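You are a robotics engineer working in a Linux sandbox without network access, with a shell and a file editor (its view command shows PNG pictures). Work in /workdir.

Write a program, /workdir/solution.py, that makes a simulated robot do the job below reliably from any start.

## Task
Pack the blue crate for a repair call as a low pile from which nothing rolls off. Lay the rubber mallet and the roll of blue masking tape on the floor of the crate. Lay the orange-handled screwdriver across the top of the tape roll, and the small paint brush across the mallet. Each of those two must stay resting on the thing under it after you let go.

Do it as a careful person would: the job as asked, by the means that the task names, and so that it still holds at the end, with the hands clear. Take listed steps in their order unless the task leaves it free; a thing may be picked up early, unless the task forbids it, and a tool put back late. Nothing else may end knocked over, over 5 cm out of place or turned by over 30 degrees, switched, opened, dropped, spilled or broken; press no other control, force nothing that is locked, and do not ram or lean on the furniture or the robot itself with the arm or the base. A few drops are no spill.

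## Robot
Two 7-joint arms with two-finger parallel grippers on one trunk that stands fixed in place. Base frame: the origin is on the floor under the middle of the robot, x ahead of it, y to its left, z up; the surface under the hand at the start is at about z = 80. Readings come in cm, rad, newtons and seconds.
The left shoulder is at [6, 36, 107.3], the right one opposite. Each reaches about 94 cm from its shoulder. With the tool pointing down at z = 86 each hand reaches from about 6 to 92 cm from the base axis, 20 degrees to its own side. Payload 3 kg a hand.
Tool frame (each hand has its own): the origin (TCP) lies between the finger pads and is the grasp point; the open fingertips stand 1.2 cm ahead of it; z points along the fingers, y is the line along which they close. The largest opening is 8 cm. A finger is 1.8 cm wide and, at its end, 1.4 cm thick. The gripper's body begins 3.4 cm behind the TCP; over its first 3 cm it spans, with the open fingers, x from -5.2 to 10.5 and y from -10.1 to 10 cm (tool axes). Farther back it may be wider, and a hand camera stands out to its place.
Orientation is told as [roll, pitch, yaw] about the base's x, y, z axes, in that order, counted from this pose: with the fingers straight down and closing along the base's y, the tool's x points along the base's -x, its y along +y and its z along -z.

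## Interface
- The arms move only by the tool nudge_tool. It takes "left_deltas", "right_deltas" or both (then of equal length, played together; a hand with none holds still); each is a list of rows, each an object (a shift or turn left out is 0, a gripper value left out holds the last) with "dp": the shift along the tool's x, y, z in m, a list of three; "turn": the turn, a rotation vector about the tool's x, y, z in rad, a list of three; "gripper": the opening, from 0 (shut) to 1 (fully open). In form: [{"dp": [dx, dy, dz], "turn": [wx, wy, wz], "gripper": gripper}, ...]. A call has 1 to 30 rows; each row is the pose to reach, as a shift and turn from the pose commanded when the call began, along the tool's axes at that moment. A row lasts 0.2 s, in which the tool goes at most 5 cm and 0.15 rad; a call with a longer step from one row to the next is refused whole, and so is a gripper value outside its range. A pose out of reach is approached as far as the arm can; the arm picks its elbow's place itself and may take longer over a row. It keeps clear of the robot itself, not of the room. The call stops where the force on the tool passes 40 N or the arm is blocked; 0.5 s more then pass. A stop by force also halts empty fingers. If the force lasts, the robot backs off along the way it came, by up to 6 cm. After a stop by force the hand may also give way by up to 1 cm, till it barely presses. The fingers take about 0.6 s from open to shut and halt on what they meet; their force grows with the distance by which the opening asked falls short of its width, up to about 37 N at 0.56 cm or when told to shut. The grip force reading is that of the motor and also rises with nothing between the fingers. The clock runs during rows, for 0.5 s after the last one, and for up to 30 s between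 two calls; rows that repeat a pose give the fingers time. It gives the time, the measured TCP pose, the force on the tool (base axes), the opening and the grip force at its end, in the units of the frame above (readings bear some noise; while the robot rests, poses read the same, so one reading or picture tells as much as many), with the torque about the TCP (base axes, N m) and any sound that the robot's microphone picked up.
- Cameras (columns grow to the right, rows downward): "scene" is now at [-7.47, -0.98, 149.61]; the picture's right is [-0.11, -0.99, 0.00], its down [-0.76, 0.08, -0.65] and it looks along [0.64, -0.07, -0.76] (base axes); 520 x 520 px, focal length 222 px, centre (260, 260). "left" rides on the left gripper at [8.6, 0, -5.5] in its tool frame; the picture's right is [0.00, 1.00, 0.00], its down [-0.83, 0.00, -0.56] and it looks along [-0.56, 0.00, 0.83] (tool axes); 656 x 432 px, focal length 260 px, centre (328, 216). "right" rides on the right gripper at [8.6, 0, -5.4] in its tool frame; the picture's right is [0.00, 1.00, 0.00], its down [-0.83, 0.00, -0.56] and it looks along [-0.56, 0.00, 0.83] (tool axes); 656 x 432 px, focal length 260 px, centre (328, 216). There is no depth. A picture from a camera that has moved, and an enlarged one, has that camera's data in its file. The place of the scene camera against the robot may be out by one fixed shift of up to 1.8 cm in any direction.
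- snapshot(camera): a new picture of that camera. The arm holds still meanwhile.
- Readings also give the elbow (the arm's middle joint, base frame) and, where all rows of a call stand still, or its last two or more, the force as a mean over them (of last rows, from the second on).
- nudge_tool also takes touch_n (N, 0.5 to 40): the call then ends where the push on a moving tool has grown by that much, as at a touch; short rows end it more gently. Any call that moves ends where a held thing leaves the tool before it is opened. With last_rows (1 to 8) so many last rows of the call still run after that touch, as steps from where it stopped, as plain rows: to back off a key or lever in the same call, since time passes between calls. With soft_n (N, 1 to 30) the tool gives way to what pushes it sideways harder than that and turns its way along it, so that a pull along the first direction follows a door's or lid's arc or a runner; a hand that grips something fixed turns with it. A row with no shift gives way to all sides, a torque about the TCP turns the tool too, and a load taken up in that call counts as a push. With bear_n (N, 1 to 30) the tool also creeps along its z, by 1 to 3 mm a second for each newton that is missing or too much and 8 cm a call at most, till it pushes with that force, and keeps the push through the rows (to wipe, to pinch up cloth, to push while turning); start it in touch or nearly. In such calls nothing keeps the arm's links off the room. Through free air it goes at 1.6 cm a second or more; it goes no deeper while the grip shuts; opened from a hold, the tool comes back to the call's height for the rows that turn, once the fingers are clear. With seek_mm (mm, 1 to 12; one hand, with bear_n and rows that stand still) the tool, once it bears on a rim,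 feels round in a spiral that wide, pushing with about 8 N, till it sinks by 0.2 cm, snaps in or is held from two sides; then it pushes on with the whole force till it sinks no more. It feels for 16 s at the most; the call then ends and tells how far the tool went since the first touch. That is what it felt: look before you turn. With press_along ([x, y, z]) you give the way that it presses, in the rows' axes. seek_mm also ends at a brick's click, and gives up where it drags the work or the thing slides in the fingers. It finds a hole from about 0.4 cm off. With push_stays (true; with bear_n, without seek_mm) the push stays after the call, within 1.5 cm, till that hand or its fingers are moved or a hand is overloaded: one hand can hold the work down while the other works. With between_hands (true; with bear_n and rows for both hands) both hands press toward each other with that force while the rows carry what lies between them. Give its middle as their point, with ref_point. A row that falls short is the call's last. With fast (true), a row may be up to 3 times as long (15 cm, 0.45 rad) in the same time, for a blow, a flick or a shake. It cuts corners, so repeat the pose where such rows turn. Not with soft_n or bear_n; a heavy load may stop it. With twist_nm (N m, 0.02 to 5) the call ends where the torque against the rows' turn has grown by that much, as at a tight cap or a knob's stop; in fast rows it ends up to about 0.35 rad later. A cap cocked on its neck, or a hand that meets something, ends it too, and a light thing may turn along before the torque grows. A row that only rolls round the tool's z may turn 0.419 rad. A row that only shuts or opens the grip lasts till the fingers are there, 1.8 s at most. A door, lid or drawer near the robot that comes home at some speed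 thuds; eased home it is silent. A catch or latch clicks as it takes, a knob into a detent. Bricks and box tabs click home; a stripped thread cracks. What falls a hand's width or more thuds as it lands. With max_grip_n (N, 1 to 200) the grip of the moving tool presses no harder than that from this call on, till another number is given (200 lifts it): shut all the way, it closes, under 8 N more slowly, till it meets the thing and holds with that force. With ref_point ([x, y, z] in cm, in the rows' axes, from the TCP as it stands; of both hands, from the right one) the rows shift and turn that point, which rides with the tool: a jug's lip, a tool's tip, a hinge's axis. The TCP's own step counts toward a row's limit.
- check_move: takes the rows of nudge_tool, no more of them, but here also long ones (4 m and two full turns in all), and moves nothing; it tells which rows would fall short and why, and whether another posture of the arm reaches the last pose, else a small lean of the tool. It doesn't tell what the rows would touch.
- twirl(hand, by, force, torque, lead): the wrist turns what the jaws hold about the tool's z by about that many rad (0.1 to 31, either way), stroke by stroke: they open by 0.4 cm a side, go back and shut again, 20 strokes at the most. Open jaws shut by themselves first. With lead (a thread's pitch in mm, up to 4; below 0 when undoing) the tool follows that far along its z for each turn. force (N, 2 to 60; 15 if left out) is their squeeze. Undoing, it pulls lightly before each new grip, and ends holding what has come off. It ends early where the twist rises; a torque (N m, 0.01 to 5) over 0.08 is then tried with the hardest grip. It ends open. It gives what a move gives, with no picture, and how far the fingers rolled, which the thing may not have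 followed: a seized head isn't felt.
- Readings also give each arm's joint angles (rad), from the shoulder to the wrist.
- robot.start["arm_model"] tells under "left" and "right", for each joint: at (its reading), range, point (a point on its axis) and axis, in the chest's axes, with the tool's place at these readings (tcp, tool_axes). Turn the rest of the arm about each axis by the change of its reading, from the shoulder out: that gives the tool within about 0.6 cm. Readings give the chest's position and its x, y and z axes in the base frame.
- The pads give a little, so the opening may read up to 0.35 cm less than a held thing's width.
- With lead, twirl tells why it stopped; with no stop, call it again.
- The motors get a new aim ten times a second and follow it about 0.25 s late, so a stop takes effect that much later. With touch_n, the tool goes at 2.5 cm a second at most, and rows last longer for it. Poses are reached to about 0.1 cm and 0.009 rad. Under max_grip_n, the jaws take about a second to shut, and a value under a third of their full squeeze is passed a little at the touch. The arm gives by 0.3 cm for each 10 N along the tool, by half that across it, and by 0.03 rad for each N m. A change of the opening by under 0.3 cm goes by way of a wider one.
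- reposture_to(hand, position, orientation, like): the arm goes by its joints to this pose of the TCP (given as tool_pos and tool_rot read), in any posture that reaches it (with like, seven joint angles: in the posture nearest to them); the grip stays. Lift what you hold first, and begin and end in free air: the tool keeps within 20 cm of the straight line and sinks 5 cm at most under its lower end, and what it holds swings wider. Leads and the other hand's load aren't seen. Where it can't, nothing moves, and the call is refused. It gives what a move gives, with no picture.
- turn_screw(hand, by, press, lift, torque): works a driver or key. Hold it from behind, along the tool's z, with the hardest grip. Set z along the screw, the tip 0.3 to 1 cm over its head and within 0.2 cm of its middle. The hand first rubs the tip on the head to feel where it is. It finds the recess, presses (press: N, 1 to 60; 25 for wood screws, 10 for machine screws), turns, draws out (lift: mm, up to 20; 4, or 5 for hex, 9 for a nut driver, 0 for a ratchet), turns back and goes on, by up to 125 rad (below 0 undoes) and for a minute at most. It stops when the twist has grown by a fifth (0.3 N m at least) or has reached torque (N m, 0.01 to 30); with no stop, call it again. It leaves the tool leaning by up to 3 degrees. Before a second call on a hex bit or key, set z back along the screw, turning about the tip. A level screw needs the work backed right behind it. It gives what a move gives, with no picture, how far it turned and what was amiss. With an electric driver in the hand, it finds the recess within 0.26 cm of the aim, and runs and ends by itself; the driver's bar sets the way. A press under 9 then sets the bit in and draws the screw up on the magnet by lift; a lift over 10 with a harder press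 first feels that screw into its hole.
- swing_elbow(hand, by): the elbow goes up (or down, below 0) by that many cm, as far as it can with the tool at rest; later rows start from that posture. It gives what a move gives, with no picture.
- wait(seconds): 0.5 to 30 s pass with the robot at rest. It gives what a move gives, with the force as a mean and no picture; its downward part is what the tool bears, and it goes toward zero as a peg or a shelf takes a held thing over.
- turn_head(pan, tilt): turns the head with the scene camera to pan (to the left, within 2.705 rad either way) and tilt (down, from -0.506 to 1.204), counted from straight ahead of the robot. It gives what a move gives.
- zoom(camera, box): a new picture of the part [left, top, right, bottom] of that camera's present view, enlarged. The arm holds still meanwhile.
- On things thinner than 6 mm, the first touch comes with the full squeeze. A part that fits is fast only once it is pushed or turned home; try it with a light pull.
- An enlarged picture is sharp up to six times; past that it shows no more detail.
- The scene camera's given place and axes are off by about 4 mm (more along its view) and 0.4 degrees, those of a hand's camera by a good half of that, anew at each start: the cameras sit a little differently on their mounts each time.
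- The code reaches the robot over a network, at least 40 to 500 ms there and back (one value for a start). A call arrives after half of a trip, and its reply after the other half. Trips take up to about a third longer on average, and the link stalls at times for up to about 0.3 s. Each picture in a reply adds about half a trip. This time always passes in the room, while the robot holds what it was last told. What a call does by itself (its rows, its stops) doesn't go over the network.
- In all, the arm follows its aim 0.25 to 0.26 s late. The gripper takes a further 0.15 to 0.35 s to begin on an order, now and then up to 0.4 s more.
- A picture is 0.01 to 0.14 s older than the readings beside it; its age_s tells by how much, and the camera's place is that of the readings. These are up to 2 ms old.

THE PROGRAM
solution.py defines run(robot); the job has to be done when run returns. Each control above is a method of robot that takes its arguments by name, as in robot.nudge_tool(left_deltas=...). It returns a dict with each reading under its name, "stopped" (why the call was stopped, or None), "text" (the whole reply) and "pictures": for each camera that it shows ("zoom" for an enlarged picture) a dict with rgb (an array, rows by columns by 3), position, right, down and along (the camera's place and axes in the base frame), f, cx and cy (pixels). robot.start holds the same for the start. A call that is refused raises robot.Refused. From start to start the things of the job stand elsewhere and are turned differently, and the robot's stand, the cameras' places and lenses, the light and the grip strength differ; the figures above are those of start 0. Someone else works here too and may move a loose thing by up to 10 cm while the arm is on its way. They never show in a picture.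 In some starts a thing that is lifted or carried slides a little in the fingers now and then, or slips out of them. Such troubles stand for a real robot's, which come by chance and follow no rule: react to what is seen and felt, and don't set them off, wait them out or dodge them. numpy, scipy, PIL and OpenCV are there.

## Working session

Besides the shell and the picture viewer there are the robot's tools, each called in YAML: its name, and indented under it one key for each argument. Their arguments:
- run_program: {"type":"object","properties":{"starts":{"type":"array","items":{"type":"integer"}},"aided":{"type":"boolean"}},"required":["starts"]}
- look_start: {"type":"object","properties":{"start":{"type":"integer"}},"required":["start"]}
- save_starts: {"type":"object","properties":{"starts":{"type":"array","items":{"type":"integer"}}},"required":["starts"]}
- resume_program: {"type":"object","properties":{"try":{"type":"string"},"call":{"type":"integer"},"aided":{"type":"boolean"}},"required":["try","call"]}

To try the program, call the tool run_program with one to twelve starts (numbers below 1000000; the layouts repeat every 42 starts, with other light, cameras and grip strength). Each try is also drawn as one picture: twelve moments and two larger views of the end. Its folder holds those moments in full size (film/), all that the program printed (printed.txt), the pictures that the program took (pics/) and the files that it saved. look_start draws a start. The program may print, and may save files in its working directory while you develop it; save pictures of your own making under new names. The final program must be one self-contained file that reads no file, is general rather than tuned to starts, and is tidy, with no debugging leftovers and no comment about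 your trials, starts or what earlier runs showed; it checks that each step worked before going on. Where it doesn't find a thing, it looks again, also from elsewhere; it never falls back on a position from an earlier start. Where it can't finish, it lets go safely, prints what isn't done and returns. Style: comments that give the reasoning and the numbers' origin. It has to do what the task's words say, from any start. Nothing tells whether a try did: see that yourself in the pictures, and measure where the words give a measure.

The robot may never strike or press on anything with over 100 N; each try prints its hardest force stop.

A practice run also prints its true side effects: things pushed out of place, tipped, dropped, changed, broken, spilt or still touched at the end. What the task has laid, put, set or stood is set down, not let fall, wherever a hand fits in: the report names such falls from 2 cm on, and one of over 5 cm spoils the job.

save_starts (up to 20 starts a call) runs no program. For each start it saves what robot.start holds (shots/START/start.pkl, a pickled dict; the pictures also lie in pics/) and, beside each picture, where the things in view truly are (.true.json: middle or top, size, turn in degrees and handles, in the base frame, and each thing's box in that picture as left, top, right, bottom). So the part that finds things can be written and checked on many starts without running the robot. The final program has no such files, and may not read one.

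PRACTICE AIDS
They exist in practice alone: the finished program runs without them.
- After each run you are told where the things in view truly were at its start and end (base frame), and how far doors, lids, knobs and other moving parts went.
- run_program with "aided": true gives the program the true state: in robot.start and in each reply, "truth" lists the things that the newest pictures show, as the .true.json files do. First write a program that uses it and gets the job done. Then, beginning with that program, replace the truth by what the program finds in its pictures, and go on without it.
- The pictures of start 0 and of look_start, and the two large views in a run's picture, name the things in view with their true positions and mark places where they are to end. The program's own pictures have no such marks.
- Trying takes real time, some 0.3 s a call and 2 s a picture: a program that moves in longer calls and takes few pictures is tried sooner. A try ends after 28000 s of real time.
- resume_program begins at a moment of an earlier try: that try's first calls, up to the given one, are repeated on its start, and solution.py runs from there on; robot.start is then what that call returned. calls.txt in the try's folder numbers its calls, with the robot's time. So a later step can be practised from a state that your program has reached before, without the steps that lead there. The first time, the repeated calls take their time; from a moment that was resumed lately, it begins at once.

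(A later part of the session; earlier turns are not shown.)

```bash
cd /workdir; grep -v "crossing\| held\| below" runs/024_start11/log.txt | cut -c1-190 | sed -n 20,120p
```

```text
[42 111s]  carry z 93 93 93 93 94 95 96 98 98 100 turn75 (67.09,-10.79,99.76 y-86.8 p-19.4 r-13.2)
[49 127s]    stop  [67.24, -10.84, 83.12] [1.1, -0.5, -2.8]
[49 127s]  down (67.27,-4.69,82.70 y-89.1 p-3.4 r0.0) dz-0.10
[56 138s]  crate (71.15,-5.43,80.60 y70.0 p-0.0 r0.0) ERR s-0.21 l0.08 y0.0 tz87.5 tilt0
[56 138s]  see mallet True q0.81/0.79 n1 (67.71,-4.55,82.69 y-89.1 p-3.0 r-0.2) ERR s0.05 l0.21 y-0.1 tz83.5 tilt0
[56 138s] ADVANCE [[0.846, -0.321], [-0.098, -0.442]]
[56 138s] PICK tape left c0.6 o4.4 tilt7 (67.75,35.20,81.60 y-5.4 p-7.4 r0.7) at [0.  4.7 0.4] stop None
[59 145s]  see tape True q1.00/1.00 n1 (68.20,39.74,81.28 y-80.8 p0.3 r0.3) ERR s-0.34 l0.01 y0.0 tz81.2 tilt0
[62 152s]  see tape True q0.96/0.97 n1 (68.18,39.68,81.29 y-82.4 p0.3 r0.2) ERR s-0.28 l-0.01 y0.0 tz81.2 tilt0
[65 158s]  gripped 1.83 (-0.04,4.88,-0.39 y179.5 p-6.7 r0.4)
[68 164s] FORCED DROP tape inside by 1.2 (73.78,12.82,98.72 y174.4 p0.1 r-0.3)
[70 167s] SETBACK the tape slipped out of the fingers
[70 167s] FIND tape
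[71 173s] STRAIGHTEN left [0.307, -0.827, -0.721, 2.424, -0.515, 1.424, -0.148]
[72 175s]   -> [-0.534, -0.588, -0.08, 2.456, -0.049, 1.269, -0.588]
[75 180s]  crate (71.34,-5.34,80.60 y70.0 p-0.0 r0.0) ERR s-0.36 l0.23 y0.0 tz87.5 tilt0
[75 180s]  see tape True q0.98/1.00 n10 (73.34,2.67,83.00 y-110.0 p-5.1 r-12.7) ERR s0.52 l0.03 y0.0 tz83.3 tilt164
[75 180s] ADVANCE [[-0.534, -0.08], [0.365, 0.089]]
[75 180s] PICK tape right c0.5 o4.4 tilt7 (72.97,-2.00,83.42 y-5.6 p6.8 r-1.6) at [-0.   4.7  0.3] stop None
[78 185s]  see tape True q1.00/1.00 n1 (73.16,2.35,83.15 y-106.6 p-4.8 r-13.2) ERR s0.21 l-0.17 y0.0 tz83.3 tilt164
[81 191s]  see tape True q1.00/0.98 n1 (73.14,2.35,83.31 y-104.2 p-4.5 r-13.8) ERR s0.18 l-0.16 y0.0 tz83.3 tilt164
[84 197s]  gripped 1.87 (-0.12,4.81,-0.36 y179.8 p-7.1 r0.1)
[86 199s]  carry z 88 88 88 88 turn24 (77.03,-3.45,87.96 y10.5 p-11.7 r-0.6)
[93 208s]    stop  [76.99, -3.52, 82.21] [-0.5, -1.1, -0.2]
[93 208s]  down (76.43,1.32,81.85 y-170.0 p-0.0 r0.0) dz0.04
[100 218s]  crate (71.47,-5.28,80.60 y70.0 p-0.0 r0.0) ERR s-0.46 l0.33 y0.0 tz87.5 tilt0
[100 218s]  see tape True q0.99/1.00 n1 (76.39,1.19,81.86 y-170.3 p0.8 r0.0) ERR s0.20 l-0.05 y0.0 tz81.8 tilt180
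[100 218s] ADVANCE [[-0.534, -0.08], [0.407, 0.119]]
[100 218s] PICK screwdriver right c2.3 o5.8 tilt8 (81.82,-46.98,81.95 y41.7 p6.8 r-4.6) at [-5.   0.   0.4] stop None
[103 223s]  see screwdriver True q0.84/1.00 n1 (85.61,-43.35,81.29 y41.3 p3.0 r-0.0) ERR s0.26 l-0.02 y-0.7 tz81.5 tilt0
[106 230s]  see screwdriver True q0.88/1.00 n1 (85.48,-43.46,81.33 y41.1 p4.0 r-0.0) ERR s0.09 l-0.02 y-0.9 tz81.5 tilt0
[109 237s]  gripped 3.21 (5.15,-0.01,0.05 y0.3 p-4.9 r-0.1)
[112 241s] FORCED DROP screwdriver inside by -3.0 (82.13,-26.78,99.31 y67.2 p3.9 r-4.8)
[114 245s] SETBACK the screwdriver slipped out of the fingers
[114 245s] FIND screwdriver
[117 250s]  crate (71.44,-5.22,80.60 y70.0 p-0.0 r0.0) ERR s-0.51 l0.28 y0.0 tz87.5 tilt0
[120 255s]  see screwdriver True q0.66/1.00 n26 (82.36,-26.83,81.32 y67.6 p2.4 r-0.5) ERR s-0.12 l-0.33 y-0.4 tz81.5 tilt0
[120 255s] ADVANCE [[-0.534, -0.08], [-0.009, -0.07]]
[120 255s] PICK screwdriver right c5.8 o5.9 tilt16 (79.77,-33.38,82.27 y65.1 p-13.5 r8.7) at [-7.1  0.   0.7] stop None
[123 260s]  see screwdriver True q0.84/1.00 n1 (82.12,-26.66,81.32 y67.8 p3.2 r-0.0) ERR s-0.05 l-0.04 y-0.2 tz81.5 tilt0
[126 266s]  see screwdriver True q0.86/1.00 n1 (82.01,-27.00,81.39 y67.8 p4.0 r0.0) ERR s-0.40 l-0.07 y-0.2 tz81.5 tilt0
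[129 272s]  gripped 3.33 (6.67,-0.04,-2.56 y0.2 p15.8 r-0.0)
[130 274s] SETBACK the screwdriver slipped out of the fingers
[133 279s] FIND screwdriver
[136 284s]  crate (71.35,-5.18,80.60 y70.0 p-0.0 r0.0) ERR s-0.51 l0.18 y0.0 tz87.5 tilt0
[139 289s]  see screwdriver True q0.67/1.00 n27 (82.66,-27.03,81.31 y67.9 p2.4 r0.1) ERR s-0.11 l-0.32 y-0.1 tz81.5 tilt0
[139 289s] ADVANCE [[-0.534, -0.08], [-0.047, -0.016]]
[139 289s] PICK screwdriver right c5.4 o5.9 tilt14 (80.06,-33.50,82.00 y66.5 p-13.6 r4.7) at [-7.   0.   0.4] stop None
[142 294s]  see screwdriver True q0.84/1.00 n1 (82.46,-26.80,81.32 y67.9 p3.1 r0.0) ERR s0.02 l-0.05 y-0.1 tz81.5 tilt0
[145 301s]  see screwdriver True q0.88/1.00 n1 (82.32,-27.18,81.39 y67.8 p4.0 r0.0) ERR s-0.38 l-0.07 y-0.2 tz81.5 tilt0
[148 307s]  gripped 3.33 (6.61,-0.14,-2.26 y-0.1 p16.0 r0.2)
[150 309s]  carry z 100 100 100 100 100 100 100 100 100 100 turn37 (72.89,-0.71,99.80 y30.8 p-11.2 r-0.1)
[151 312s] SETBACK the screwdriver slipped out of the fingers
[151 312s] FIND screwdriver
[154 316s]  crate (71.46,-5.17,80.60 y70.0 p-0.0 r0.0) ERR s-0.56 l0.28 y0.0 tz87.5 tilt0
[181 365s]  see screwdriver True q0.53/1.00 n126 (85.73,-22.12,81.20 y80.6 p11.6 r0.0) ERR s-0.59 l-0.39 y-4.4 tz80.8 tilt173
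[181 365s] ADVANCE [[-0.154, 0.265], [-0.131, -0.407]]
[181 365s] SETBACK the screwdriver lies where neither hand can get at it
[181 365s] FIND screwdriver
[185 378s]  crate (71.39,-5.20,80.60 y70.0 p-0.0 r0.0) ERR s-0.51 l0.23 y0.0 tz87.5 tilt0
[211 424s]  see screwdriver True q0.51/1.00 n124 (85.71,-22.20,81.18 y80.9 p11.3 r1.5) ERR s-0.67 l-0.37 y-4.1 tz80.8 tilt173
[211 424s] ADVANCE [[-0.487, -0.122], [-0.007, -0.068]]
[211 424s] SETBACK the screwdriver lies where neither hand can get at it
[211 424s] FIND screwdriver
[214 432s]  crate (71.38,-5.25,80.60 y70.0 p-0.0 r0.0) ERR s-0.46 l0.23 y0.0 tz87.5 tilt0
[239 473s]  see screwdriver True q0.54/1.00 n126 (85.71,-22.27,81.23 y80.3 p12.2 r0.2) ERR s-0.74 l-0.38 y-4.7 tz80.8 tilt173
[239 473s] ADVANCE [[-0.182, 0.302], [-0.154, -0.393]]
[239 473s] SETBACK the screwdriver lies where neither hand can get at it
[239 473s] FIND screwdriver
[243 485s]  crate (71.33,-5.23,80.60 y70.0 p-0.0 r0.0) ERR s-0.46 l0.18 y0.0 tz87.5 tilt0
[269 532s]  see screwdriver True q0.53/1.00 n124 (85.77,-22.26,81.21 y80.5 p12.0 r-0.1) ERR s-0.73 l-0.43 y-4.5 tz80.8 tilt173
[269 532s] ADVANCE [[-0.52, -0.098], [-0.017, -0.061]]
[269 532s] SETBACK the screwdriver lies where neither hand can get at it
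[269 532s] FIND screwdriver
[272 540s]  crate (71.38,-5.25,80.60 y70.0 p-0.0 r0.0) ERR s-0.46 l0.23 y0.0 tz87.5 tilt0
[297 583s]  see screwdriver True q0.54/1.00 n124 (85.75,-21.60,81.30 y84.7 p2.6 r0.0) ERR s-0.07 l-0.36 y-0.3 tz80.8 tilt173
[297 583s] ADVANCE [[-0.197, 0.323], [-0.169, -0.37]]
[298 590s] PICK screwdriver right c21.6 o8.0 tilt48 (86.59,-29.00,82.56 y-84.9 p47.0 r9.1) at [-7.3  0.   0.7] stop (62.00,-35.50,81.30 y144.7 p2.3 r0.0)
[301 599s]  see screwdriver True q0.77/1.00 n1 (85.29,-21.81,81.31 y85.2 p2.4 r0.0) ERR s-0.32 l0.08 y0.2 tz80.8 tilt173
[304 606s]  see screwdriver True q0.83/1.00 n1 (85.29,-21.83,81.30 y85.2 p2.5 r0.0) ERR s-0.34 l0.09 y0.2 tz80.8 tilt173
[307 612s]  gripped 3.38 (-4.22,-0.00,-6.10 y-179.9 p50.2 r0.2)
[309 614s]  carry z 101 101 101 101 101 101 101 101 101 turn53 (68.32,-39.89,100.90 y-42.5 p51.7 r0.3)
[313 622s]    stop  [68.16, -39.9, 98.36] [-0.1, -1.3, -0.8]
[313 622s] SETBACK the screwdriver or the hand touched something on the way down
[315 624s]  carry z 101 101 101 turn1 (68.29,-35.94,101.26 y-42.9 p51.7 r0.3)
[319 630s]    stop  [68.43, -35.71, 98.28] [0.2, -0.6, 1.1]
[319 630s] SETBACK the screwdriver or the hand touched something on the way down
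[321 632s]  carry z 101 101 101 turn0 (64.28,-35.95,101.29 y-43.0 p51.7 r0.3)
[325 637s]    stop  [64.18, -35.97, 98.25] [1.0, 0.6, 0.1]
[325 637s] SETBACK the screwdriver or the hand touched something on the way down
[327 640s]  carry z 101 101 101 turn0 (64.29,-39.94,101.24 y-42.9 p51.7 r0.3)
[331 645s]    stop  [64.46, -39.86, 98.25] [-0.9, 0.1, -1.0]
[331 645s] SETBACK the screwdriver or the hand touched something on the way down
[333 647s]  carry z 101 101 101 101 101 101 101 101 101 101 101 turn60 (85.31,-35.16,101.22 y-102.8 p51.7 r0.3)
[337 653s]    stop  [85.47, -35.18, 98.25] [-0.2, 0.2, 0.2]
[337 653s] SETBACK the screwdriver or the hand touched something on the way down
[339 655s]  carry z 101 101 101 turn0 (85.33,-39.17,101.23 y-102.8 p51.7 r0.3)
[343 660s]    stop  [85.46, -39.0, 98.24] [-0.2, 0.4, 0.3]
[343 660s] SETBACK the screwdriver or the hand touched something on the way down
[345 662s]  carry z 101 101 101 turn0 (81.33,-43.17,101.23 y-102.8 p51.7 r0.3)
[349 667s]    stop  [81.4, -43.23, 98.23] [-0.2, -0.5, 0.6]
```

View /workdir/runs/024_start11/film.png

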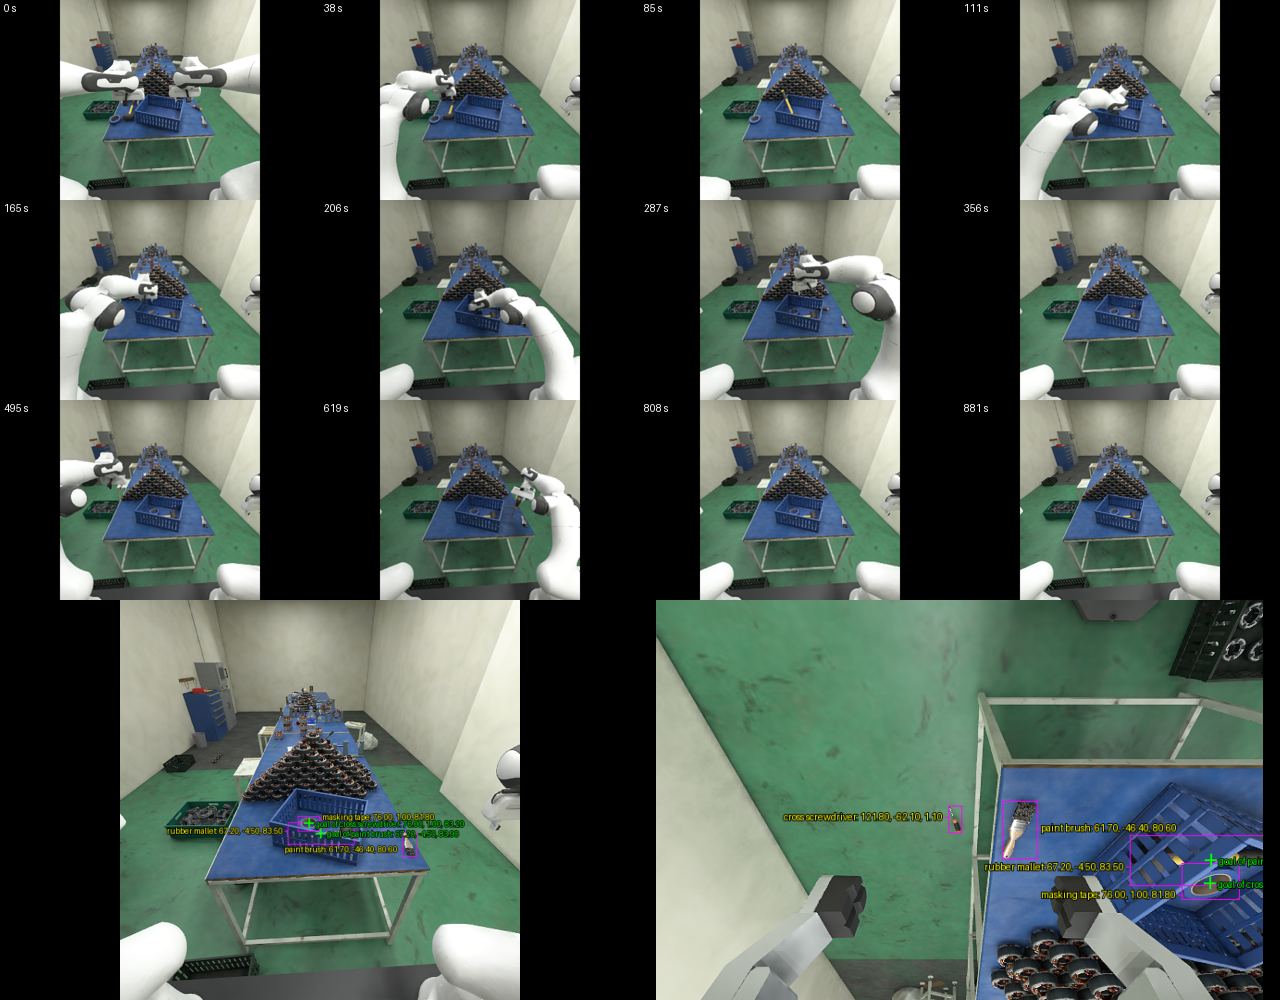

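```bash
cd /workdir; sed -n '305,322p' runs/024_start11/calls.txt | cut -c1-330; grep -n "^\[30[7-9]\|^\[31[0-5] " runs/024_start11/log.txt | cut -c1-200; tail -32 runs/024_start11/log.txt | cut -c1-220
```

```text
305 607.7 s nudge_tool
306 610.5 s nudge_tool
307 612.0 s nudge_tool
308 614.0 s nudge_tool
309 614.1 s snapshot
310 618.7 s nudge_tool
311 618.8 s snapshot
312 619.7 s nudge_tool
313 621.9 s nudge_tool
314 623.9 s nudge_tool
315 624.1 s snapshot
316 626.0 s nudge_tool
317 626.2 s snapshot
318 627.4 s nudge_tool
319 629.6 s nudge_tool
320 631.6 s nudge_tool
321 631.7 s snapshot
322 633.6 s nudge_tool
112:[307 612s]  gripped 3.38 (-4.22,-0.00,-6.10 y-179.9 p50.2 r0.2)
113:[309 614s]  held screwdriver (-3.98,-1.09,-6.56 y-167.1 p53.3 r6.2) open3.36 ERR s-0.20 l-0.13 y-2.7 tz83.7 tilt159
114:[309 614s]  carry z 101 101 101 101 101 101 101 101 101 turn53 (68.32,-39.89,100.90 y-42.5 p51.7 r0.3)
115:[311 619s]  held screwdriver (-3.98,-1.09,-6.56 y-167.1 p53.3 r6.2) open3.08 ERR s4.35 l3.89 y31.8 tz92.5 tilt102
116:[313 622s]    stop  [68.16, -39.9, 98.36] [-0.1, -1.3, -0.8]
117:[313 622s] SETBACK the screwdriver or the hand touched something on the way down
118:[315 624s]  held screwdriver (-3.98,-1.09,-6.56 y-167.1 p53.3 r6.2) open3.08 ERR s4.22 l4.17 y34.9 tz92.7 tilt101
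119:[315 624s]  carry z 101 101 101 turn1 (68.29,-35.94,101.26 y-42.9 p51.7 r0.3)
[357 676s]  held screwdriver (-3.98,-1.09,-6.56 y-167.1 p53.3 r6.2) open3.14 ERR s4.34 l3.79 y30.9 tz92.8 tilt103
[357 676s]  carry z 101 101 101 101 101 101 turn30 (85.62,-45.83,101.23 y-132.4 p51.7 r0.3)
[359 678s]  held screwdriver (-3.98,-1.09,-6.56 y-167.1 p53.3 r6.2) open3.14 ERR s4.28 l3.85 y31.6 tz92.9 tilt102
[361 681s]    stop  [85.6, -45.88, 98.2] [0.3, -0.1, 0.5]
[361 681s] SETBACK the screwdriver or the hand touched something on the way down
[363 683s]  held screwdriver (-3.98,-1.09,-6.56 y-167.1 p53.3 r6.2) open3.14 ERR s4.51 l3.53 y28.7 tz92.7 tilt103
[363 683s]  carry z 101 101 101 turn0 (81.60,-45.81,101.16 y-132.6 p51.7 r0.3)
[365 684s]  held screwdriver (-3.98,-1.09,-6.56 y-167.1 p53.3 r6.2) open3.14 ERR s4.36 l3.76 y30.9 tz92.6 tilt102
[367 688s]    stop  [81.78, -45.87, 98.36] [0.1, 0.4, -1.4]
[367 688s] SETBACK the screwdriver or the hand touched something on the way down
[369 690s]  held screwdriver (-3.98,-1.09,-6.56 y-167.1 p53.3 r6.2) open3.14 ERR s5.49 l1.39 y10.7 tz92.8 tilt101
[369 690s]  carry z 101 101 101 turn0 (77.65,-45.85,101.36 y-138.3 p50.9 r-4.2)
[371 691s]  held screwdriver (-3.98,-1.09,-6.56 y-167.1 p53.3 r6.2) open3.14 ERR s5.57 l1.28 y9.4 tz93.1 tilt101
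[373 694s]    stop  [77.83, -45.86, 98.35] [-0.2, 0.2, 0.3]
[373 694s] SETBACK the screwdriver or the hand touched something on the way down
[375 696s]  held screwdriver (-3.98,-1.09,-6.56 y-167.1 p53.3 r6.2) open3.14 ERR s5.50 l1.21 y9.1 tz92.8 tilt101
[375 696s]  carry z 101 101 101 101 turn5 (85.64,-41.84,101.26 y-132.3 p51.7 r0.3)
[377 698s]  held screwdriver (-3.98,-1.09,-6.56 y-167.1 p53.3 r6.2) open3.14 ERR s4.54 l3.56 y28.7 tz92.9 tilt102
[379 701s]    stop  [85.65, -41.72, 98.33] [-0.4, 0.4, -0.5]
[379 701s] SETBACK the screwdriver or the hand touched something on the way down
[381 703s]  held screwdriver (-3.98,-1.09,-6.56 y-167.1 p53.3 r6.2) open3.14 ERR s5.51 l1.23 y9.0 tz92.9 tilt101
[381 703s]  carry z 101 101 101 turn0 (85.68,-37.87,101.33 y-138.1 p50.9 r-4.2)
[382 705s] SETBACK the screwdriver slipped out of the fingers
[383 706s]    stop stopped in row 2 (right hand): the held thing left the tool; the commanded pose is now the measured one [85.25, -37.53, 102.4] [0.2, -0.6, 0.4]
[383 706s] SETBACK the right arm did not get where it was sent
[386 716s]  crate (71.20,-5.29,80.60 y69.8 p-0.0 r0.0) ERR s-0.47 l0.36 y-0.2 tz87.5 tilt0
[386 716s] FIND screwdriver
[389 719s]  crate (71.18,-5.33,80.60 y69.8 p-0.0 r0.0) ERR s-0.42 l0.36 y-0.2 tz87.5 tilt0
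[420 787s]  see screwdriver False q0.43/0.66 n126 (79.54,42.84,81.20 y5.2 p6.6 r1.1) ERR s1.85 l-113.12 y164.2 tz1.1 tilt115
[424 797s]  crate (70.91,-5.50,80.60 y69.5 p-0.0 r0.0) ERR s-0.17 l0.16 y-0.5 tz87.5 tilt0
[455 875s]  see screwdriver False q0.43/0.66 n252 (79.54,42.84,81.20 y5.2 p6.6 r1.1) ERR s1.85 l-113.12 y164.2 tz1.1 tilt115
[456 881s] END real 1273 layings {'mallet': 1, 'tape': 1, 'screwdriver': 0, 'brush': 0}
```

```bash
cd /workdir; grep -v "crossing\| held\| below\|  crate \|ADVANCE\|STRAIGHT\|  -> " runs/024_start12/log.txt | cut -c1-170 | sed -n 5,200p
```

```text
[10 36s] PICK mallet left c5.4 o5.0 tilt20 (75.83,20.22,82.49 y179.4 p-18.5 r6.6) at [ 6.2 -0.   0.3] stop None
[13 44s]  see mallet True q0.91/0.59 n1 (81.31,20.00,82.13 y-179.9 p-0.7 r-0.4) ERR s0.59 l-0.00 y0.1 tz82.9 tilt0
[16 51s]  see mallet True q0.74/0.54 n1 (81.32,19.97,82.08 y179.9 p-2.8 r-0.0) ERR s0.58 l0.03 y-0.1 tz82.9 tilt0
[19 57s]  gripped 2.33 (-5.95,0.13,1.50 y-1.9 p17.0 r-6.7)
[22 65s] FORCED DROP mallet inside by 3.9 (75.89,9.42,99.57 y-80.6 p-3.1 r-0.2)
[24 68s] SETBACK the mallet slipped out of the fingers
[24 68s] FIND mallet
[29 80s]  see mallet True q0.80/0.82 n13 (74.00,2.84,94.00 y-53.9 p61.3 r1.6) ERR s-0.62 l0.01 y6.1 tz95.1 tilt63
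[29 80s] PICK mallet right c4.6 o5.0 tilt53 (75.89,0.21,88.70 y-54.9 p51.0 r10.2) at [6.2 0.  0.3] stop None
[32 93s]  see mallet True q0.87/0.80 n1 (74.11,2.98,94.28 y-59.5 p59.3 r-1.0) ERR s-0.69 l0.17 y0.5 tz95.1 tilt63
[35 98s]  see mallet True q0.82/0.60 n1 (74.18,2.91,94.00 y-59.1 p59.1 r-0.9) ERR s-0.59 l0.20 y0.9 tz95.1 tilt63
[38 104s]  gripped 2.38 (-6.23,0.22,0.88 y-2.3 p10.1 r-13.5)
[40 106s]  carry z 103 103 103 103 103 103 103 103 103 103 turn77 (77.87,-7.77,102.73 y-14.4 p-12.3 r13.0)
[48 125s]    stop  [77.93, -7.74, 83.26] [0.3, 0.8, -4.5]
[48 125s]  down (71.82,-6.10,82.70 y-14.4 p-3.4 r0.0) dz0.12
[55 135s]  see mallet True q0.84/0.81 n1 (71.45,-6.14,82.64 y-13.9 p-1.0 r0.0) ERR s0.32 l0.14 y0.1 tz83.5 tilt0
[56 139s] PICK tape left c0.8 o4.4 tilt7 (85.63,36.96,81.65 y-35.1 p-6.9 r0.9) at [-0.   4.7  0.3] stop None
[59 145s]  see tape True q0.99/1.00 n1 (83.34,32.89,81.21 y143.9 p-0.5 r-0.1) ERR s-0.25 l0.08 y0.0 tz81.2 tilt0
[62 152s]  see tape True q0.99/0.95 n1 (83.32,32.90,81.15 y138.3 p-0.5 r-0.1) ERR s-0.23 l0.07 y0.0 tz81.2 tilt0
[65 158s]  gripped 1.86 (-0.06,-4.62,-0.37 y0.3 p6.8 r0.2)
[68 164s] FORCED DROP tape inside by 0.1 (71.68,4.12,98.84 y-55.4 p-0.9 r0.4)
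[70 167s] SETBACK the tape slipped out of the fingers
[70 167s] FIND tape
[74 178s]  see tape True q0.99/0.78 n8 (70.96,4.56,96.22 y88.4 p-0.4 r-0.2) ERR s0.21 l0.14 y0.0 tz96.2 tilt0
[75 186s] PICK tape left c4.5 o4.4 tilt13 (69.87,9.13,96.55 y-166.5 p-13.4 r-0.3) at [-0.   4.7  0.3] stop None
[78 193s]  see tape True q1.00/1.00 n1 (70.93,4.50,96.10 y89.2 p-0.1 r-0.0) ERR s0.21 l0.20 y0.0 tz96.2 tilt0
[81 196s]  see tape True q1.00/0.99 n1 (70.86,4.48,96.09 y87.2 p0.1 r0.3) ERR s0.26 l0.25 y0.0 tz96.2 tilt0
[84 202s]  gripped 1.59 (-0.14,4.65,-0.23 y-180.0 p-13.8 r0.2)
[86 204s]  carry z 99 99 99 99 99 99 99 turn25 (61.61,-10.03,99.49 y-142.3 p-14.2 r0.6)
[93 218s]    stop  [61.7, -10.01, 82.11] [0.5, 0.3, 0.8]
[93 218s]  down (64.24,-13.54,81.85 y36.8 p-0.0 r0.0) dz-0.02
[100 230s]  see tape True q0.91/1.00 n1 (64.46,-13.72,82.02 y36.5 p-0.5 r0.4) ERR s0.04 l0.03 y0.0 tz81.8 tilt0
[102 239s] PICK screwdriver right c1.1 o5.8 tilt5 (80.84,-36.04,81.93 y65.2 p-0.4 r4.6) at [-5.   0.   0.4] stop None
[105 246s]  see screwdriver True q0.81/0.82 n1 (78.77,-40.65,81.31 y-114.5 p3.2 r0.0) ERR s-0.09 l-0.18 y-0.5 tz81.5 tilt0
[108 253s]  see screwdriver True q0.89/0.77 n1 (78.71,-40.80,81.28 y-114.4 p2.6 r-0.0) ERR s0.08 l-0.17 y-0.4 tz81.5 tilt0
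[111 260s]  gripped 3.19 (-4.99,-0.01,-0.62 y-179.9 p2.5 r0.1)
[114 266s] FORCED DROP screwdriver inside by 1.3 (71.78,-25.26,99.14 y-54.9 p4.4 r-1.6)
[116 270s] SETBACK the screwdriver slipped out of the fingers
[116 270s] FIND screwdriver
[119 275s]  see screwdriver True q0.70/1.00 n13 (82.06,-18.03,81.93 y-9.5 p2.4 r-0.1) ERR s-0.27 l0.13 y-0.5 tz82.1 tilt0
[119 275s] PICK mallet right c2.7 o5.0 tilt4 (78.72,-7.93,83.07 y-13.9 p-4.5 r0.0) at [ 7.5 -0.   0.3] stop (71.00,-36.00,82.10 y-13.9 p-3.4 r-0.0)
[122 284s]  see mallet True q0.89/0.65 n1 (71.43,-6.10,82.67 y-14.3 p-0.6 r-0.2) ERR s0.29 l0.18 y-0.3 tz83.5 tilt0
[125 291s]  see mallet True q0.71/0.50 n1 (71.37,-6.11,82.66 y-14.2 p-2.0 r-0.3) ERR s0.25 l0.15 y-0.2 tz83.5 tilt0
[128 297s]  gripped 2.27 (-7.40,0.02,0.06 y-0.2 p3.6 r0.0)
[130 299s]  carry z 100 100 100 100 100 100 100 101 101 turn1 (78.10,-37.87,100.52 y-13.3 p-4.9 r-0.0)
[137 315s]    stop  [78.15, -37.9, 82.83] [2.8, -0.7, -1.3]
[137 315s]  down (71.00,-36.00,82.10 y-13.9 p-3.4 r-0.0) dz-0.18
[142 323s]  see mallet True q0.89/0.64 n1 (71.02,-35.94,82.08 y-13.7 p-0.7 r-0.2) ERR s0.20 l0.11 y0.3 tz82.9 tilt0
[142 323s] STROKE screwdriver right c12.9 (72.15,-20.64,82.76 y-63.3 p-31.4 r-12.5) (77.17,-13.25,82.61 y-65.6 p-22.1 r-9.0)
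[145 332s]  see screwdriver True q0.71/0.74 n1 (82.18,-18.09,81.89 y-9.3 p2.0 r-0.0) ERR s-0.14 l0.09 y-0.3 tz82.1 tilt0
[148 338s]  see screwdriver True q0.58/0.89 n1 (82.12,-18.00,81.83 y-9.6 p2.2 r-0.0) ERR s-0.21 l0.17 y-0.6 tz82.1 tilt0
[150 344s]    stop  [72.18, -20.57, 84.09] [-0.5, -0.1, -0.6]
[151 350s]  ended (77.18,-13.08,83.08 y-65.7 p-22.1 r-8.8)
[157 362s]  see screwdriver True q0.76/0.99 n1 (85.10,-15.43,81.79 y-38.7 p3.2 r0.4) ERR s-0.18 l0.07 y-0.7 tz82.1 tilt0
[157 362s] PICK screwdriver right c6.3 o5.8 tilt14 (81.17,-12.34,82.59 y139.9 p12.8 r-5.0) at [-5.   0.   0.5] stop (71.00,16.00,81.30 y-8.7 p2.3 r0.0)
[160 369s]  see screwdriver True q0.81/0.99 n1 (85.03,-15.68,81.90 y-38.8 p2.7 r-0.0) ERR s-0.08 l-0.16 y-0.8 tz82.1 tilt0
[163 376s]  see screwdriver True q0.82/0.85 n1 (85.07,-15.73,81.88 y-38.5 p3.0 r0.1) ERR s-0.03 l-0.18 y-0.5 tz82.1 tilt0
[166 382s]  gripped 3.29 (-4.68,0.04,-1.94 y-180.0 p16.1 r-0.1)
[168 384s]  carry z 100 100 100 100 100 100 100 100 100 100 turn30 (66.05,16.83,100.11 y171.1 p16.0 r-0.1)
[175 399s]    stop  [66.01, 16.87, 82.11] [-0.2, -0.2, 0.0]
[175 399s]  down (71.00,16.00,81.30 y-8.7 p2.3 r0.0) dz0.03
[180 406s]  see screwdriver True q0.85/1.00 n1 (71.01,15.98,81.30 y-8.6 p2.8 r0.0) ERR s-0.07 l-0.13 y0.4 tz81.5 tilt0
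[180 406s] PICK mallet right c0.8 o5.0 tilt4 (78.31,-37.71,82.47 y-13.7 p-4.2 r-0.2) at [ 7.5 -0.   0.3] stop None
[184 420s]  see mallet True q0.90/0.65 n1 (70.99,-35.93,82.08 y-13.7 p-0.9 r-0.2) ERR s0.16 l0.12 y0.3 tz82.9 tilt0
[187 427s]  see mallet True q0.82/0.51 n1 (71.01,-35.95,82.08 y-13.8 p-2.0 r-0.2) ERR s0.19 l0.10 y0.2 tz82.9 tilt0
[190 433s]  gripped 2.32 (-7.49,-0.02,0.14 y-0.2 p3.6 r0.1)
[192 436s]  carry z 100 100 100 100 100 100 100 100 100 turn1 (79.31,-8.13,100.33 y-13.9 p-4.9 r-0.1)
[199 451s]    stop  [79.36, -8.22, 83.11] [-0.3, -1.2, -2.8]
[199 451s]  down (72.13,-6.16,82.70 y-14.4 p-3.4 r0.0) dz-0.26
[206 461s]  see mallet True q0.85/0.82 n1 (72.16,-6.22,82.61 y-13.5 p-0.9 r0.2) ERR s0.24 l0.14 y0.5 tz83.5 tilt0
[207 466s] PICK screwdriver left c0.8 o5.8 tilt5 (66.10,16.76,81.94 y171.6 p-0.5 r4.6) at [-5.   0.   0.4] stop None
[210 474s]  see screwdriver True q0.82/0.83 n1 (70.83,16.10,81.31 y-8.7 p3.1 r0.0) ERR s-0.26 l-0.04 y0.3 tz81.5 tilt0
[213 481s]  see screwdriver True q0.88/0.77 n1 (70.92,16.08,81.27 y-8.9 p2.4 r-0.0) ERR s-0.18 l-0.05 y0.1 tz81.5 tilt0
[216 487s]  gripped 3.18 (-5.02,0.06,-0.67 y-179.9 p2.3 r0.3)
[218 489s]  carry z 93 94 100 100 100 100 100 100 100 turn14 (62.54,-12.88,100.15 y157.7 p0.6 r0.2)
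[225 504s]    stop  [62.8, -12.7, 85.07] [1.0, 0.9, -0.1]
[225 504s]  down (67.46,-14.58,84.04 y-22.5 p4.0 r0.0) dz0.19
[232 517s]  see screwdriver True q0.67/0.92 n1 (67.77,-14.56,84.20 y-22.9 p7.7 r0.6) ERR s-0.14 l-0.01 y0.1 tz84.1 tilt4
[234 526s] PICK brush right c0.7 o6.1 tilt0 (59.64,-46.72,81.48 y8.1 p-0.3 r-0.3) at [2.5 0.  0.9] stop None
[237 532s]  see brush True q0.88/1.00 n1 (61.88,-46.54,80.63 y-172.4 p0.4 r-0.0) ERR s0.00 l-0.16 y-0.4 tz80.6 tilt0
[240 539s]  see brush True q0.82/1.00 n1 (61.79,-46.55,80.63 y-172.5 p-0.4 r-0.0) ERR s0.08 l-0.17 y-0.5 tz80.6 tilt0
[243 546s]  gripped 3.44 (2.50,0.06,-0.82 y179.8 p0.0 r-0.1)
[246 552s] FORCED DROP brush inside by 5.8 (71.41,-18.57,98.16 y-125.0 p-0.2 r0.5)
[248 554s] SETBACK the brush slipped out of the fingers
[248 554s] FIND brush
[251 558s]  see brush True q0.74/0.97 n6 (73.06,-20.46,81.20 y-175.6 p0.2 r0.0) ERR s-0.08 l-0.24 y0.4 tz81.1 tilt179
[251 558s] PICK screwdriver right c2.4 o5.8 tilt7 (63.27,-12.62,85.27 y157.2 p-5.4 r3.9) at [-5.   0.   0.4] stop (75.00,-40.00,81.30 y-22.9 p2.3 r0.0)
[254 570s]  see screwdriver True q0.70/0.75 n1 (67.88,-14.74,84.15 y-22.3 p6.7 r1.0) ERR s0.03 l-0.14 y-0.3 tz84.1 tilt4
[257 576s]  see screwdriver True q0.69/0.75 n1 (68.01,-14.82,84.04 y-22.5 p5.7 r0.4) ERR s0.19 l-0.16 y-0.5 tz84.1 tilt4
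[260 582s]  gripped 3.19 (-4.96,-0.01,-0.59 y-179.9 p2.5 r-0.0)
[262 584s]  carry z 94 102 102 102 102 102 102 102 turn13 (70.37,-37.90,101.61 y156.5 p7.0 r-0.1)
[269 599s]    stop  [70.4, -37.98, 84.4] [0.0, -0.1, 0.1]
[269 599s] SETBACK the screwdriver slipped out of the fingers
[271 603s] FIND screwdriver
[274 610s]  see screwdriver True q0.86/1.00 n12 (75.19,-39.94,81.28 y-23.7 p2.9 r-0.0) ERR s-0.33 l0.46 y1.3 tz81.5 tilt22
[276 624s] PICK tape left c2.6 o4.4 tilt6 (69.07,-11.72,82.33 y-68.6 p-6.4 r0.4) at [0.  4.7 0.3] stop (71.00,16.00,81.25 y-38.5 p-0.0 r0.0)
[280 635s]  see tape True q0.99/0.95 n1 (64.97,-13.77,81.80 y42.0 p-0.5 r0.1) ERR s-0.19 l0.16 y0.0 tz81.8 tilt0
[283 642s]  see tape True q1.00/0.88 n1 (64.97,-13.81,81.77 y45.7 p-0.5 r-0.0) ERR s-0.19 l0.19 y0.0 tz81.8 tilt0
[286 648s]  gripped 1.83 (-0.02,-4.70,-0.26 y0.1 p6.7 r0.1)
[288 651s]  carry z 92 93 93 100 100 100 100 100 100 100 turn4 (75.13,18.37,99.53 y-68.5 p-1.7 r-0.3)
[295 666s]    stop  [75.03, 18.06, 82.4] [-0.2, -0.2, 0.3]
[295 666s]  down (71.00,16.00,81.25 y-68.5 p-0.0 r0.0) dz0.58
[300 673s]  see tape True q0.99/1.00 n1 (70.95,15.90,81.21 y-71.1 p0.6 r0.1) ERR s-0.02 l0.21 y0.0 tz81.2 tilt0
[301 684s] STROKE brush right c16.9 (70.64,-21.25,82.97 y90.0 p48.1 r0.0) (70.07,-14.20,82.99 y90.0 p33.7 r0.0)
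[307 698s]  see brush True q0.73/0.50 n1 (73.06,-20.79,81.21 y-175.4 p0.0 r-0.0) ERR s-0.05 l0.10 y-0.4 tz81.1 tilt179
[307 698s] SETBACK there is less room for the hand at the brush than it seemed
[311 708s] STROKE brush right c19.6 (73.58,-20.98,83.22 y58.2 p43.5 r-16.6) (70.35,-15.14,83.16 y63.5 p30.8 r-12.3)
[314 718s]  see brush True q0.88/0.64 n1 (73.07,-20.68,81.21 y-174.7 p-0.3 r-0.0) ERR s-0.07 l-0.01 y0.3 tz81.1 tilt179
[317 725s]  see brush True q0.89/0.54 n1 (73.09,-20.61,81.22 y-174.2 p-0.4 r-0.0) ERR s-0.09 l-0.09 y0.8 tz81.1 tilt179
[319 730s]    stop  [73.54, -20.74, 83.45] [0.8, -0.4, 0.0]
[320 735s]  ended (70.25,-15.19,83.42 y64.6 p31.1 r-12.5)
[326 745s]  see brush True q0.79/1.00 n1 (69.73,-14.64,81.20 y-174.6 p-0.4 r-0.0) ERR s-0.03 l-0.06 y0.4 tz81.1 tilt179
[326 745s] PICK brush right c10.9 o8.0 tilt0 (67.10,-13.33,82.07 y5.4 p0.4 r0.0) at [2.5 0.  0.9] stop (63.00,-44.00,80.60 y-174.6 p-0.0 r0.0)
[329 749s]  see brush True q0.83/1.00 n1 (69.74,-14.55,81.21 y-174.8 p0.3 r0.0) ERR s-0.05 l-0.14 y0.2 tz81.1 tilt179
[332 756s]  see brush True q0.72/1.00 n1 (69.63,-14.55,81.21 y-174.5 p-0.1 r0.0) ERR s0.06 l-0.16 y0.5 tz81.1 tilt179
[335 761s]  gripped 3.49 (2.46,-0.07,-0.92 y-179.9 p-0.3 r0.3)
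[337 763s]  carry z 94 99 99 99 99 99 99 99 99 99 turn3 (59.78,-44.41,99.43 y4.2 p-3.0 r0.0)
[344 782s]    stop  [60.18, -44.31, 81.57] [0.7, 0.1, -0.6]
[344 782s]  down (63.00,-44.00,80.60 y-174.6 p-0.0 r0.0) dz0.03
[349 790s]  see brush True q0.87/1.00 n1 (63.20,-43.87,80.62 y-174.3 p0.6 r0.0) ERR s-0.01 l-0.13 y-0.3 tz80.5 tilt179
[350 794s] PICK tape left c0.4 o4.4 tilt6 (75.39,17.42,81.55 y-71.1 p-6.3 r0.1) at [-0.   4.7  0.3] stop None
[353 802s]  see tape True q0.99/1.00 n1 (70.99,15.87,81.21 y-73.8 p0.6 r0.1) ERR s-0.06 l0.24 y0.0 tz81.2 tilt0
[356 809s]  see tape True q1.00/0.94 n1 (70.97,15.89,81.15 y-82.4 p0.6 r0.1) ERR s-0.04 l0.22 y0.0 tz81.2 tilt0
[359 815s]  gripped 1.76 (-0.04,-4.63,-0.42 y0.1 p7.0 r0.1)
[361 817s]  carry z 86 99 99 99 99 99 99 99 99 turn3 (68.75,-11.66,99.30 y-68.2 p-5.2 r-0.4)
[368 833s]    stop  [68.79, -11.76, 82.25] [1.0, 0.4, 0.8]
[368 833s]  down (64.61,-13.58,81.85 y-68.0 p-0.0 r0.0) dz-0.05
[375 842s]  see tape True q0.98/1.00 n1 (64.56,-13.57,81.84 y-68.8 p0.5 r0.1) ERR s-0.12 l0.20 y0.0 tz81.8 tilt0
[376 848s] PICK screwdriver right c4.2 o5.9 tilt21 (68.81,-37.14,82.04 y156.3 p-21.2 r0.0) at [-7.  -0.   0.4] stop None
[379 855s]  see screwdriver True q0.76/0.40 n1 (75.16,-40.42,81.29 y-24.3 p2.4 r-0.0) ERR s-0.16 l0.01 y0.7 tz81.5 tilt22
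[382 862s]  see screwdriver True q0.89/0.58 n1 (75.42,-40.53,81.26 y-23.6 p1.6 r0.0) ERR s0.12 l0.02 y1.4 tz81.5 tilt22
[385 869s]  gripped 3.26 (-6.68,-0.07,1.77 y-179.8 p-18.4 r-0.2)
[387 871s]  carry z 93 95 100 100 100 100 100 100 100 turn2 (60.94,-12.06,100.26 y157.8 p-19.5 r-0.2)
[394 886s]    stop  [60.77, -11.99, 85.0] [0.8, -0.1, 0.1]
[394 886s]  down (67.15,-14.67,84.04 y-22.5 p4.0 r0.0) dz-0.03
[401 898s]  see screwdriver True q0.64/0.75 n1 (67.09,-14.65,84.03 y-21.1 p6.4 r0.5) ERR s-0.06 l0.13 y0.9 tz84.1 tilt21
[401 898s] PICK brush right c0.6 o6.1 tilt1 (60.70,-44.12,81.46 y5.7 p-0.6 r-0.0) at [2.5 0.  0.9] stop None
[402 902s] Traceback (most recent call last):
  File "solution.py", line 1824, in run
    try: (globals().get('experiment') or _run)(_Robot(robot))
         ~~~~~~~~~~~~~~~~~~~~~~~~~~~~~~~~~~~~~^^^^^^^^^^^^^^^
  File "solution.py", line 1745, in run
    job.pack()
    ~~~~~~~~^^
  File "solution.py", line 1716, in pack
    self.advance()
    ~~~~~~~~~~~~^^
  File "solution.py", line 1785, in g
    try: r=f(*a,**k)
           ~^^^^^^^^
  File "solution.py", line 1660, in advance
    self.pick(arm, thing, plan)
    ~~~~~~~~~^^^^^^^^^^^^^^^^^^
  File "solution.py", line 1785, in g
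    try: r=f(*a,**k)
           ~^^^^^^^^
  File "solution.py", line 1475, in pick
    change = self.come_down(arm, thing, plan.tool, plan.opening)
  File "solution.py", line 1458, in come_down
    arm.grip(opening)
    ~~~~~~~~^^^^^^^^^
  File "solution.py", line 1208, in grip
    self.play([{'gripper': float(np.clip(opening / 8.0, 0, 1))}])
    ~~~~~~~~~^^^^^^^^^^^^^^^^^^^^^^^^^^^^^^^^^^^^^^^^^^^^^^^^^^^^
  File "solution.py", line 1181, in play
    reply = self.robot.nudge_tool(**{f'{self.name}_deltas': rows}, **options)
  File "solution.py", line 1770, in g
    if _S['t']>900: raise KeyError('dev time cap')
                    ^^^^^^^^^^^^^^^^^^^^^^^^^^^^^^
KeyError: 'dev time cap'

[402 902s] END real 1256 layings {'mallet': 2, 'tape': 2, 'screwdriver': 2, 'brush': 0}
```

```bash
cd /workdir; grep -v "crossing\| held\| below\|  crate \|ADVANCE\|STRAIGHT\|  -> " runs/024_start18/log.txt | cut -c1-170 | sed -n 5,200p | grep -v " see .* n1 "
```

```text
[10 37s] PICK mallet left c1.0 o5.0 tilt5 (68.40,21.51,82.42 y179.2 p-4.6 r0.2) at [7.5 0.  0.3] stop None
[19 58s]  gripped 2.28 (-7.49,0.04,0.16 y0.0 p3.8 r0.2)
[22 63s] FORCED DROP mallet inside by -7.1 (73.49,13.55,99.67 y173.8 p-2.8 r0.3)
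[24 66s] SETBACK the mallet slipped out of the fingers
[24 66s] FIND mallet
[33 92s]  see mallet True q0.80/1.00 n24 (74.21,12.99,81.94 y174.3 p-1.5 r-0.2) ERR s-0.35 l0.37 y0.3 tz82.9 tilt0
[33 92s] PICK mallet left c5.7 o8.0 tilt2 (61.51,17.48,82.80 y-95.7 p0.2 r1.9) at [13.1 -3.2  0.5] stop (79.00,20.50,81.94 y174.3 p-1.5 r-0.2)
[42 118s]  gripped 5.73 (3.26,12.99,-1.39 y-90.2 p-3.6 r0.1)
[42 118s] DRAG (79.00,20.50,81.94 y174.3 p-1.5 r-0.2)
[48 132s] PICK mallet left c1.0 o5.0 tilt4 (71.33,21.03,82.50 y174.8 p-4.4 r-0.1) at [7.5 0.  0.3] stop None
[54 149s] SETBACK the mallet lies elsewhere now
[56 154s] PICK mallet left c1.0 o5.0 tilt5 (65.73,25.33,82.53 y173.3 p-5.5 r-0.0) at [ 7.5 -0.   0.3] stop None
[65 172s]  gripped 2.31 (-7.31,0.04,0.09 y-0.2 p3.3 r0.5)
[67 175s]  carry z 87 87 94 100 100 100 100 100 100 100 100 turn19 (59.82,-8.17,100.41 y154.3 p-6.0 r-0.5)
[74 192s]    stop  [59.91, -8.2, 83.14] [-0.1, 0.3, -3.6]
[74 192s]  down (66.40,-11.27,82.70 y154.3 p-3.4 r0.0) dz-0.33
[81 206s] PICK tape left c3.1 o4.4 tilt28 (91.70,39.90,81.75 y-145.5 p28.0 r0.3) at [-0.1  4.7  0.5] stop None
[91 231s]  gripped 1.9 (0.21,4.72,-0.49 y179.7 p27.6 r0.1)
[94 237s] FORCED DROP tape inside by -3.6 (81.94,9.22,98.76 y47.5 p-0.3 r1.0)
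[96 241s] SETBACK the tape slipped out of the fingers
[96 241s] FIND tape
[105 267s]  see tape True q0.99/1.00 n15 (83.56,20.22,81.22 y13.7 p0.7 r0.0) ERR s-0.12 l-0.50 y0.0 tz81.2 tilt180
[105 267s] PICK tape left c0.3 o4.4 tilt6 (79.55,22.66,81.57 y58.7 p-6.4 r0.5) at [-0.   4.7  0.3] stop None
[114 287s]  gripped 1.86 (0.08,-4.60,-0.34 y-0.1 p7.0 r-0.2)
[116 289s]  carry z 86 92 99 99 99 99 99 99 99 turn4 (71.36,-3.26,99.28 y55.6 p-5.1 r-0.2)
[123 306s]    stop  [71.41, -3.3, 82.22] [-0.6, -0.2, -0.2]
[123 306s]  down (75.27,-5.60,81.85 y55.5 p-0.0 r0.0) dz-0.01
[131 324s] PICK screwdriver right c2.7 o5.8 tilt14 (88.81,-40.26,81.96 y32.1 p-13.6 r-4.5) at [-5.   0.   0.5] stop None
[140 347s]  gripped 3.21 (4.71,0.09,-1.79 y0.3 p16.2 r-0.1)
[143 352s] FORCED DROP screwdriver inside by -2.8 (87.03,-24.94,99.22 y33.0 p4.0 r-2.7)
[145 355s] SETBACK the screwdriver slipped out of the fingers
[145 355s] FIND screwdriver
[154 369s]  see screwdriver True q0.83/1.00 n41 (90.10,-24.78,81.29 y11.1 p2.5 r-0.0) ERR s-0.39 l0.09 y1.1 tz81.5 tilt22
[154 369s] STROKE screwdriver right c21.0 (84.17,-26.07,84.71 y96.4 p-37.5 r-14.6) (84.92,-29.90,84.71 y96.4 p-37.5 r-14.6)
[162 396s]    stop  [84.65, -26.38, 84.82] [0.0, -0.6, 0.1]
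[163 399s]  ended (85.32,-30.24,83.89 y95.0 p-37.4 r-14.5)
[169 412s] STROKE screwdriver right c17.5 (84.43,-26.47,84.79 y96.4 p-37.5 r-14.6) (85.25,-30.64,84.79 y96.4 p-37.5 r-14.6)
[177 436s]    stop  [84.63, -26.71, 84.93] [-0.4, -0.4, 0.5]
[178 439s]  ended (85.42,-30.82,84.72 y94.8 p-37.4 r-15.0)
[184 452s] STROKE screwdriver right c15.0 (84.95,-28.13,84.71 y94.2 p-31.4 r-12.5) (85.55,-32.34,84.71 y94.2 p-31.4 r-12.5)
[192 476s]    stop  [85.06, -28.09, 84.55] [-0.3, 0.1, -0.4]
[193 479s]  ended (85.51,-32.49,84.54 y90.4 p-31.3 r-12.4)
[199 491s] STROKE screwdriver right c12.1 (84.74,-27.17,82.16 y94.2 p-31.4 r-12.5) (85.78,-35.59,82.01 y91.9 p-22.1 r-9.0)
[208 520s]  ended (86.11,-35.99,81.81 y90.6 p-22.1 r-8.9)
[214 533s] PICK screwdriver right c5.3 o5.8 tilt16 (89.02,-36.39,82.23 y74.2 p-14.1 r-8.2) at [-5.1  0.   0.8] stop None
[223 554s]  gripped 3.35 (4.58,-0.05,-2.30 y-0.1 p15.9 r0.1)
[225 557s]  carry z 88 88 101 101 101 101 101 101 101 101 turn34 (73.85,-7.34,100.66 y38.2 p-14.6 r-0.3)
[232 572s]    stop  [73.56, -7.22, 85.48] [0.1, 0.8, 0.1]
[232 572s]  down (77.37,-4.10,84.04 y37.5 p4.0 r-0.0) dz0.10
[239 582s] PICK brush right c2.5 o6.1 tilt7 (71.83,-41.70,81.56 y85.4 p-7.0 r-0.1) at [2.5 0.  1. ] stop None
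[248 604s]  gripped 3.5 (-2.60,-0.06,-0.63 y0.1 p7.0 r-0.1)
[251 609s] FORCED DROP brush inside by -3.4 (66.46,-25.60,98.13 y73.8 p0.8 r2.7)
[253 613s] SETBACK the brush slipped out of the fingers
[253 613s] FIND brush
[259 622s]  see brush True q0.85/0.79 n16 (59.75,-39.99,80.61 y-145.2 p-0.1 r0.1) ERR s-0.07 l-0.20 y0.8 tz80.6 tilt0
[259 622s] PICK brush right c2.8 o6.1 tilt28 (57.81,-41.34,81.74 y34.7 p27.6 r-0.1) at [2.4 0.  1.1] stop None
[268 642s]  gripped 3.48 (2.58,0.04,0.17 y-179.6 p28.0 r0.2)
[270 645s]  carry z 87 87 93 100 100 100 100 100 100 turn31 (62.77,-12.11,99.56 y66.2 p24.1 r4.8)
[277 662s]    stop  [63.02, -12.18, 85.23] [-0.1, 0.4, 0.4]
[277 662s]  down (63.86,-9.83,84.37 y-116.1 p0.3 r-4.8) dz-0.20
[285 673s] INSPECT
[290 686s] END real 911 layings {'mallet': 1, 'tape': 1, 'screwdriver': 1, 'brush': 1}
```

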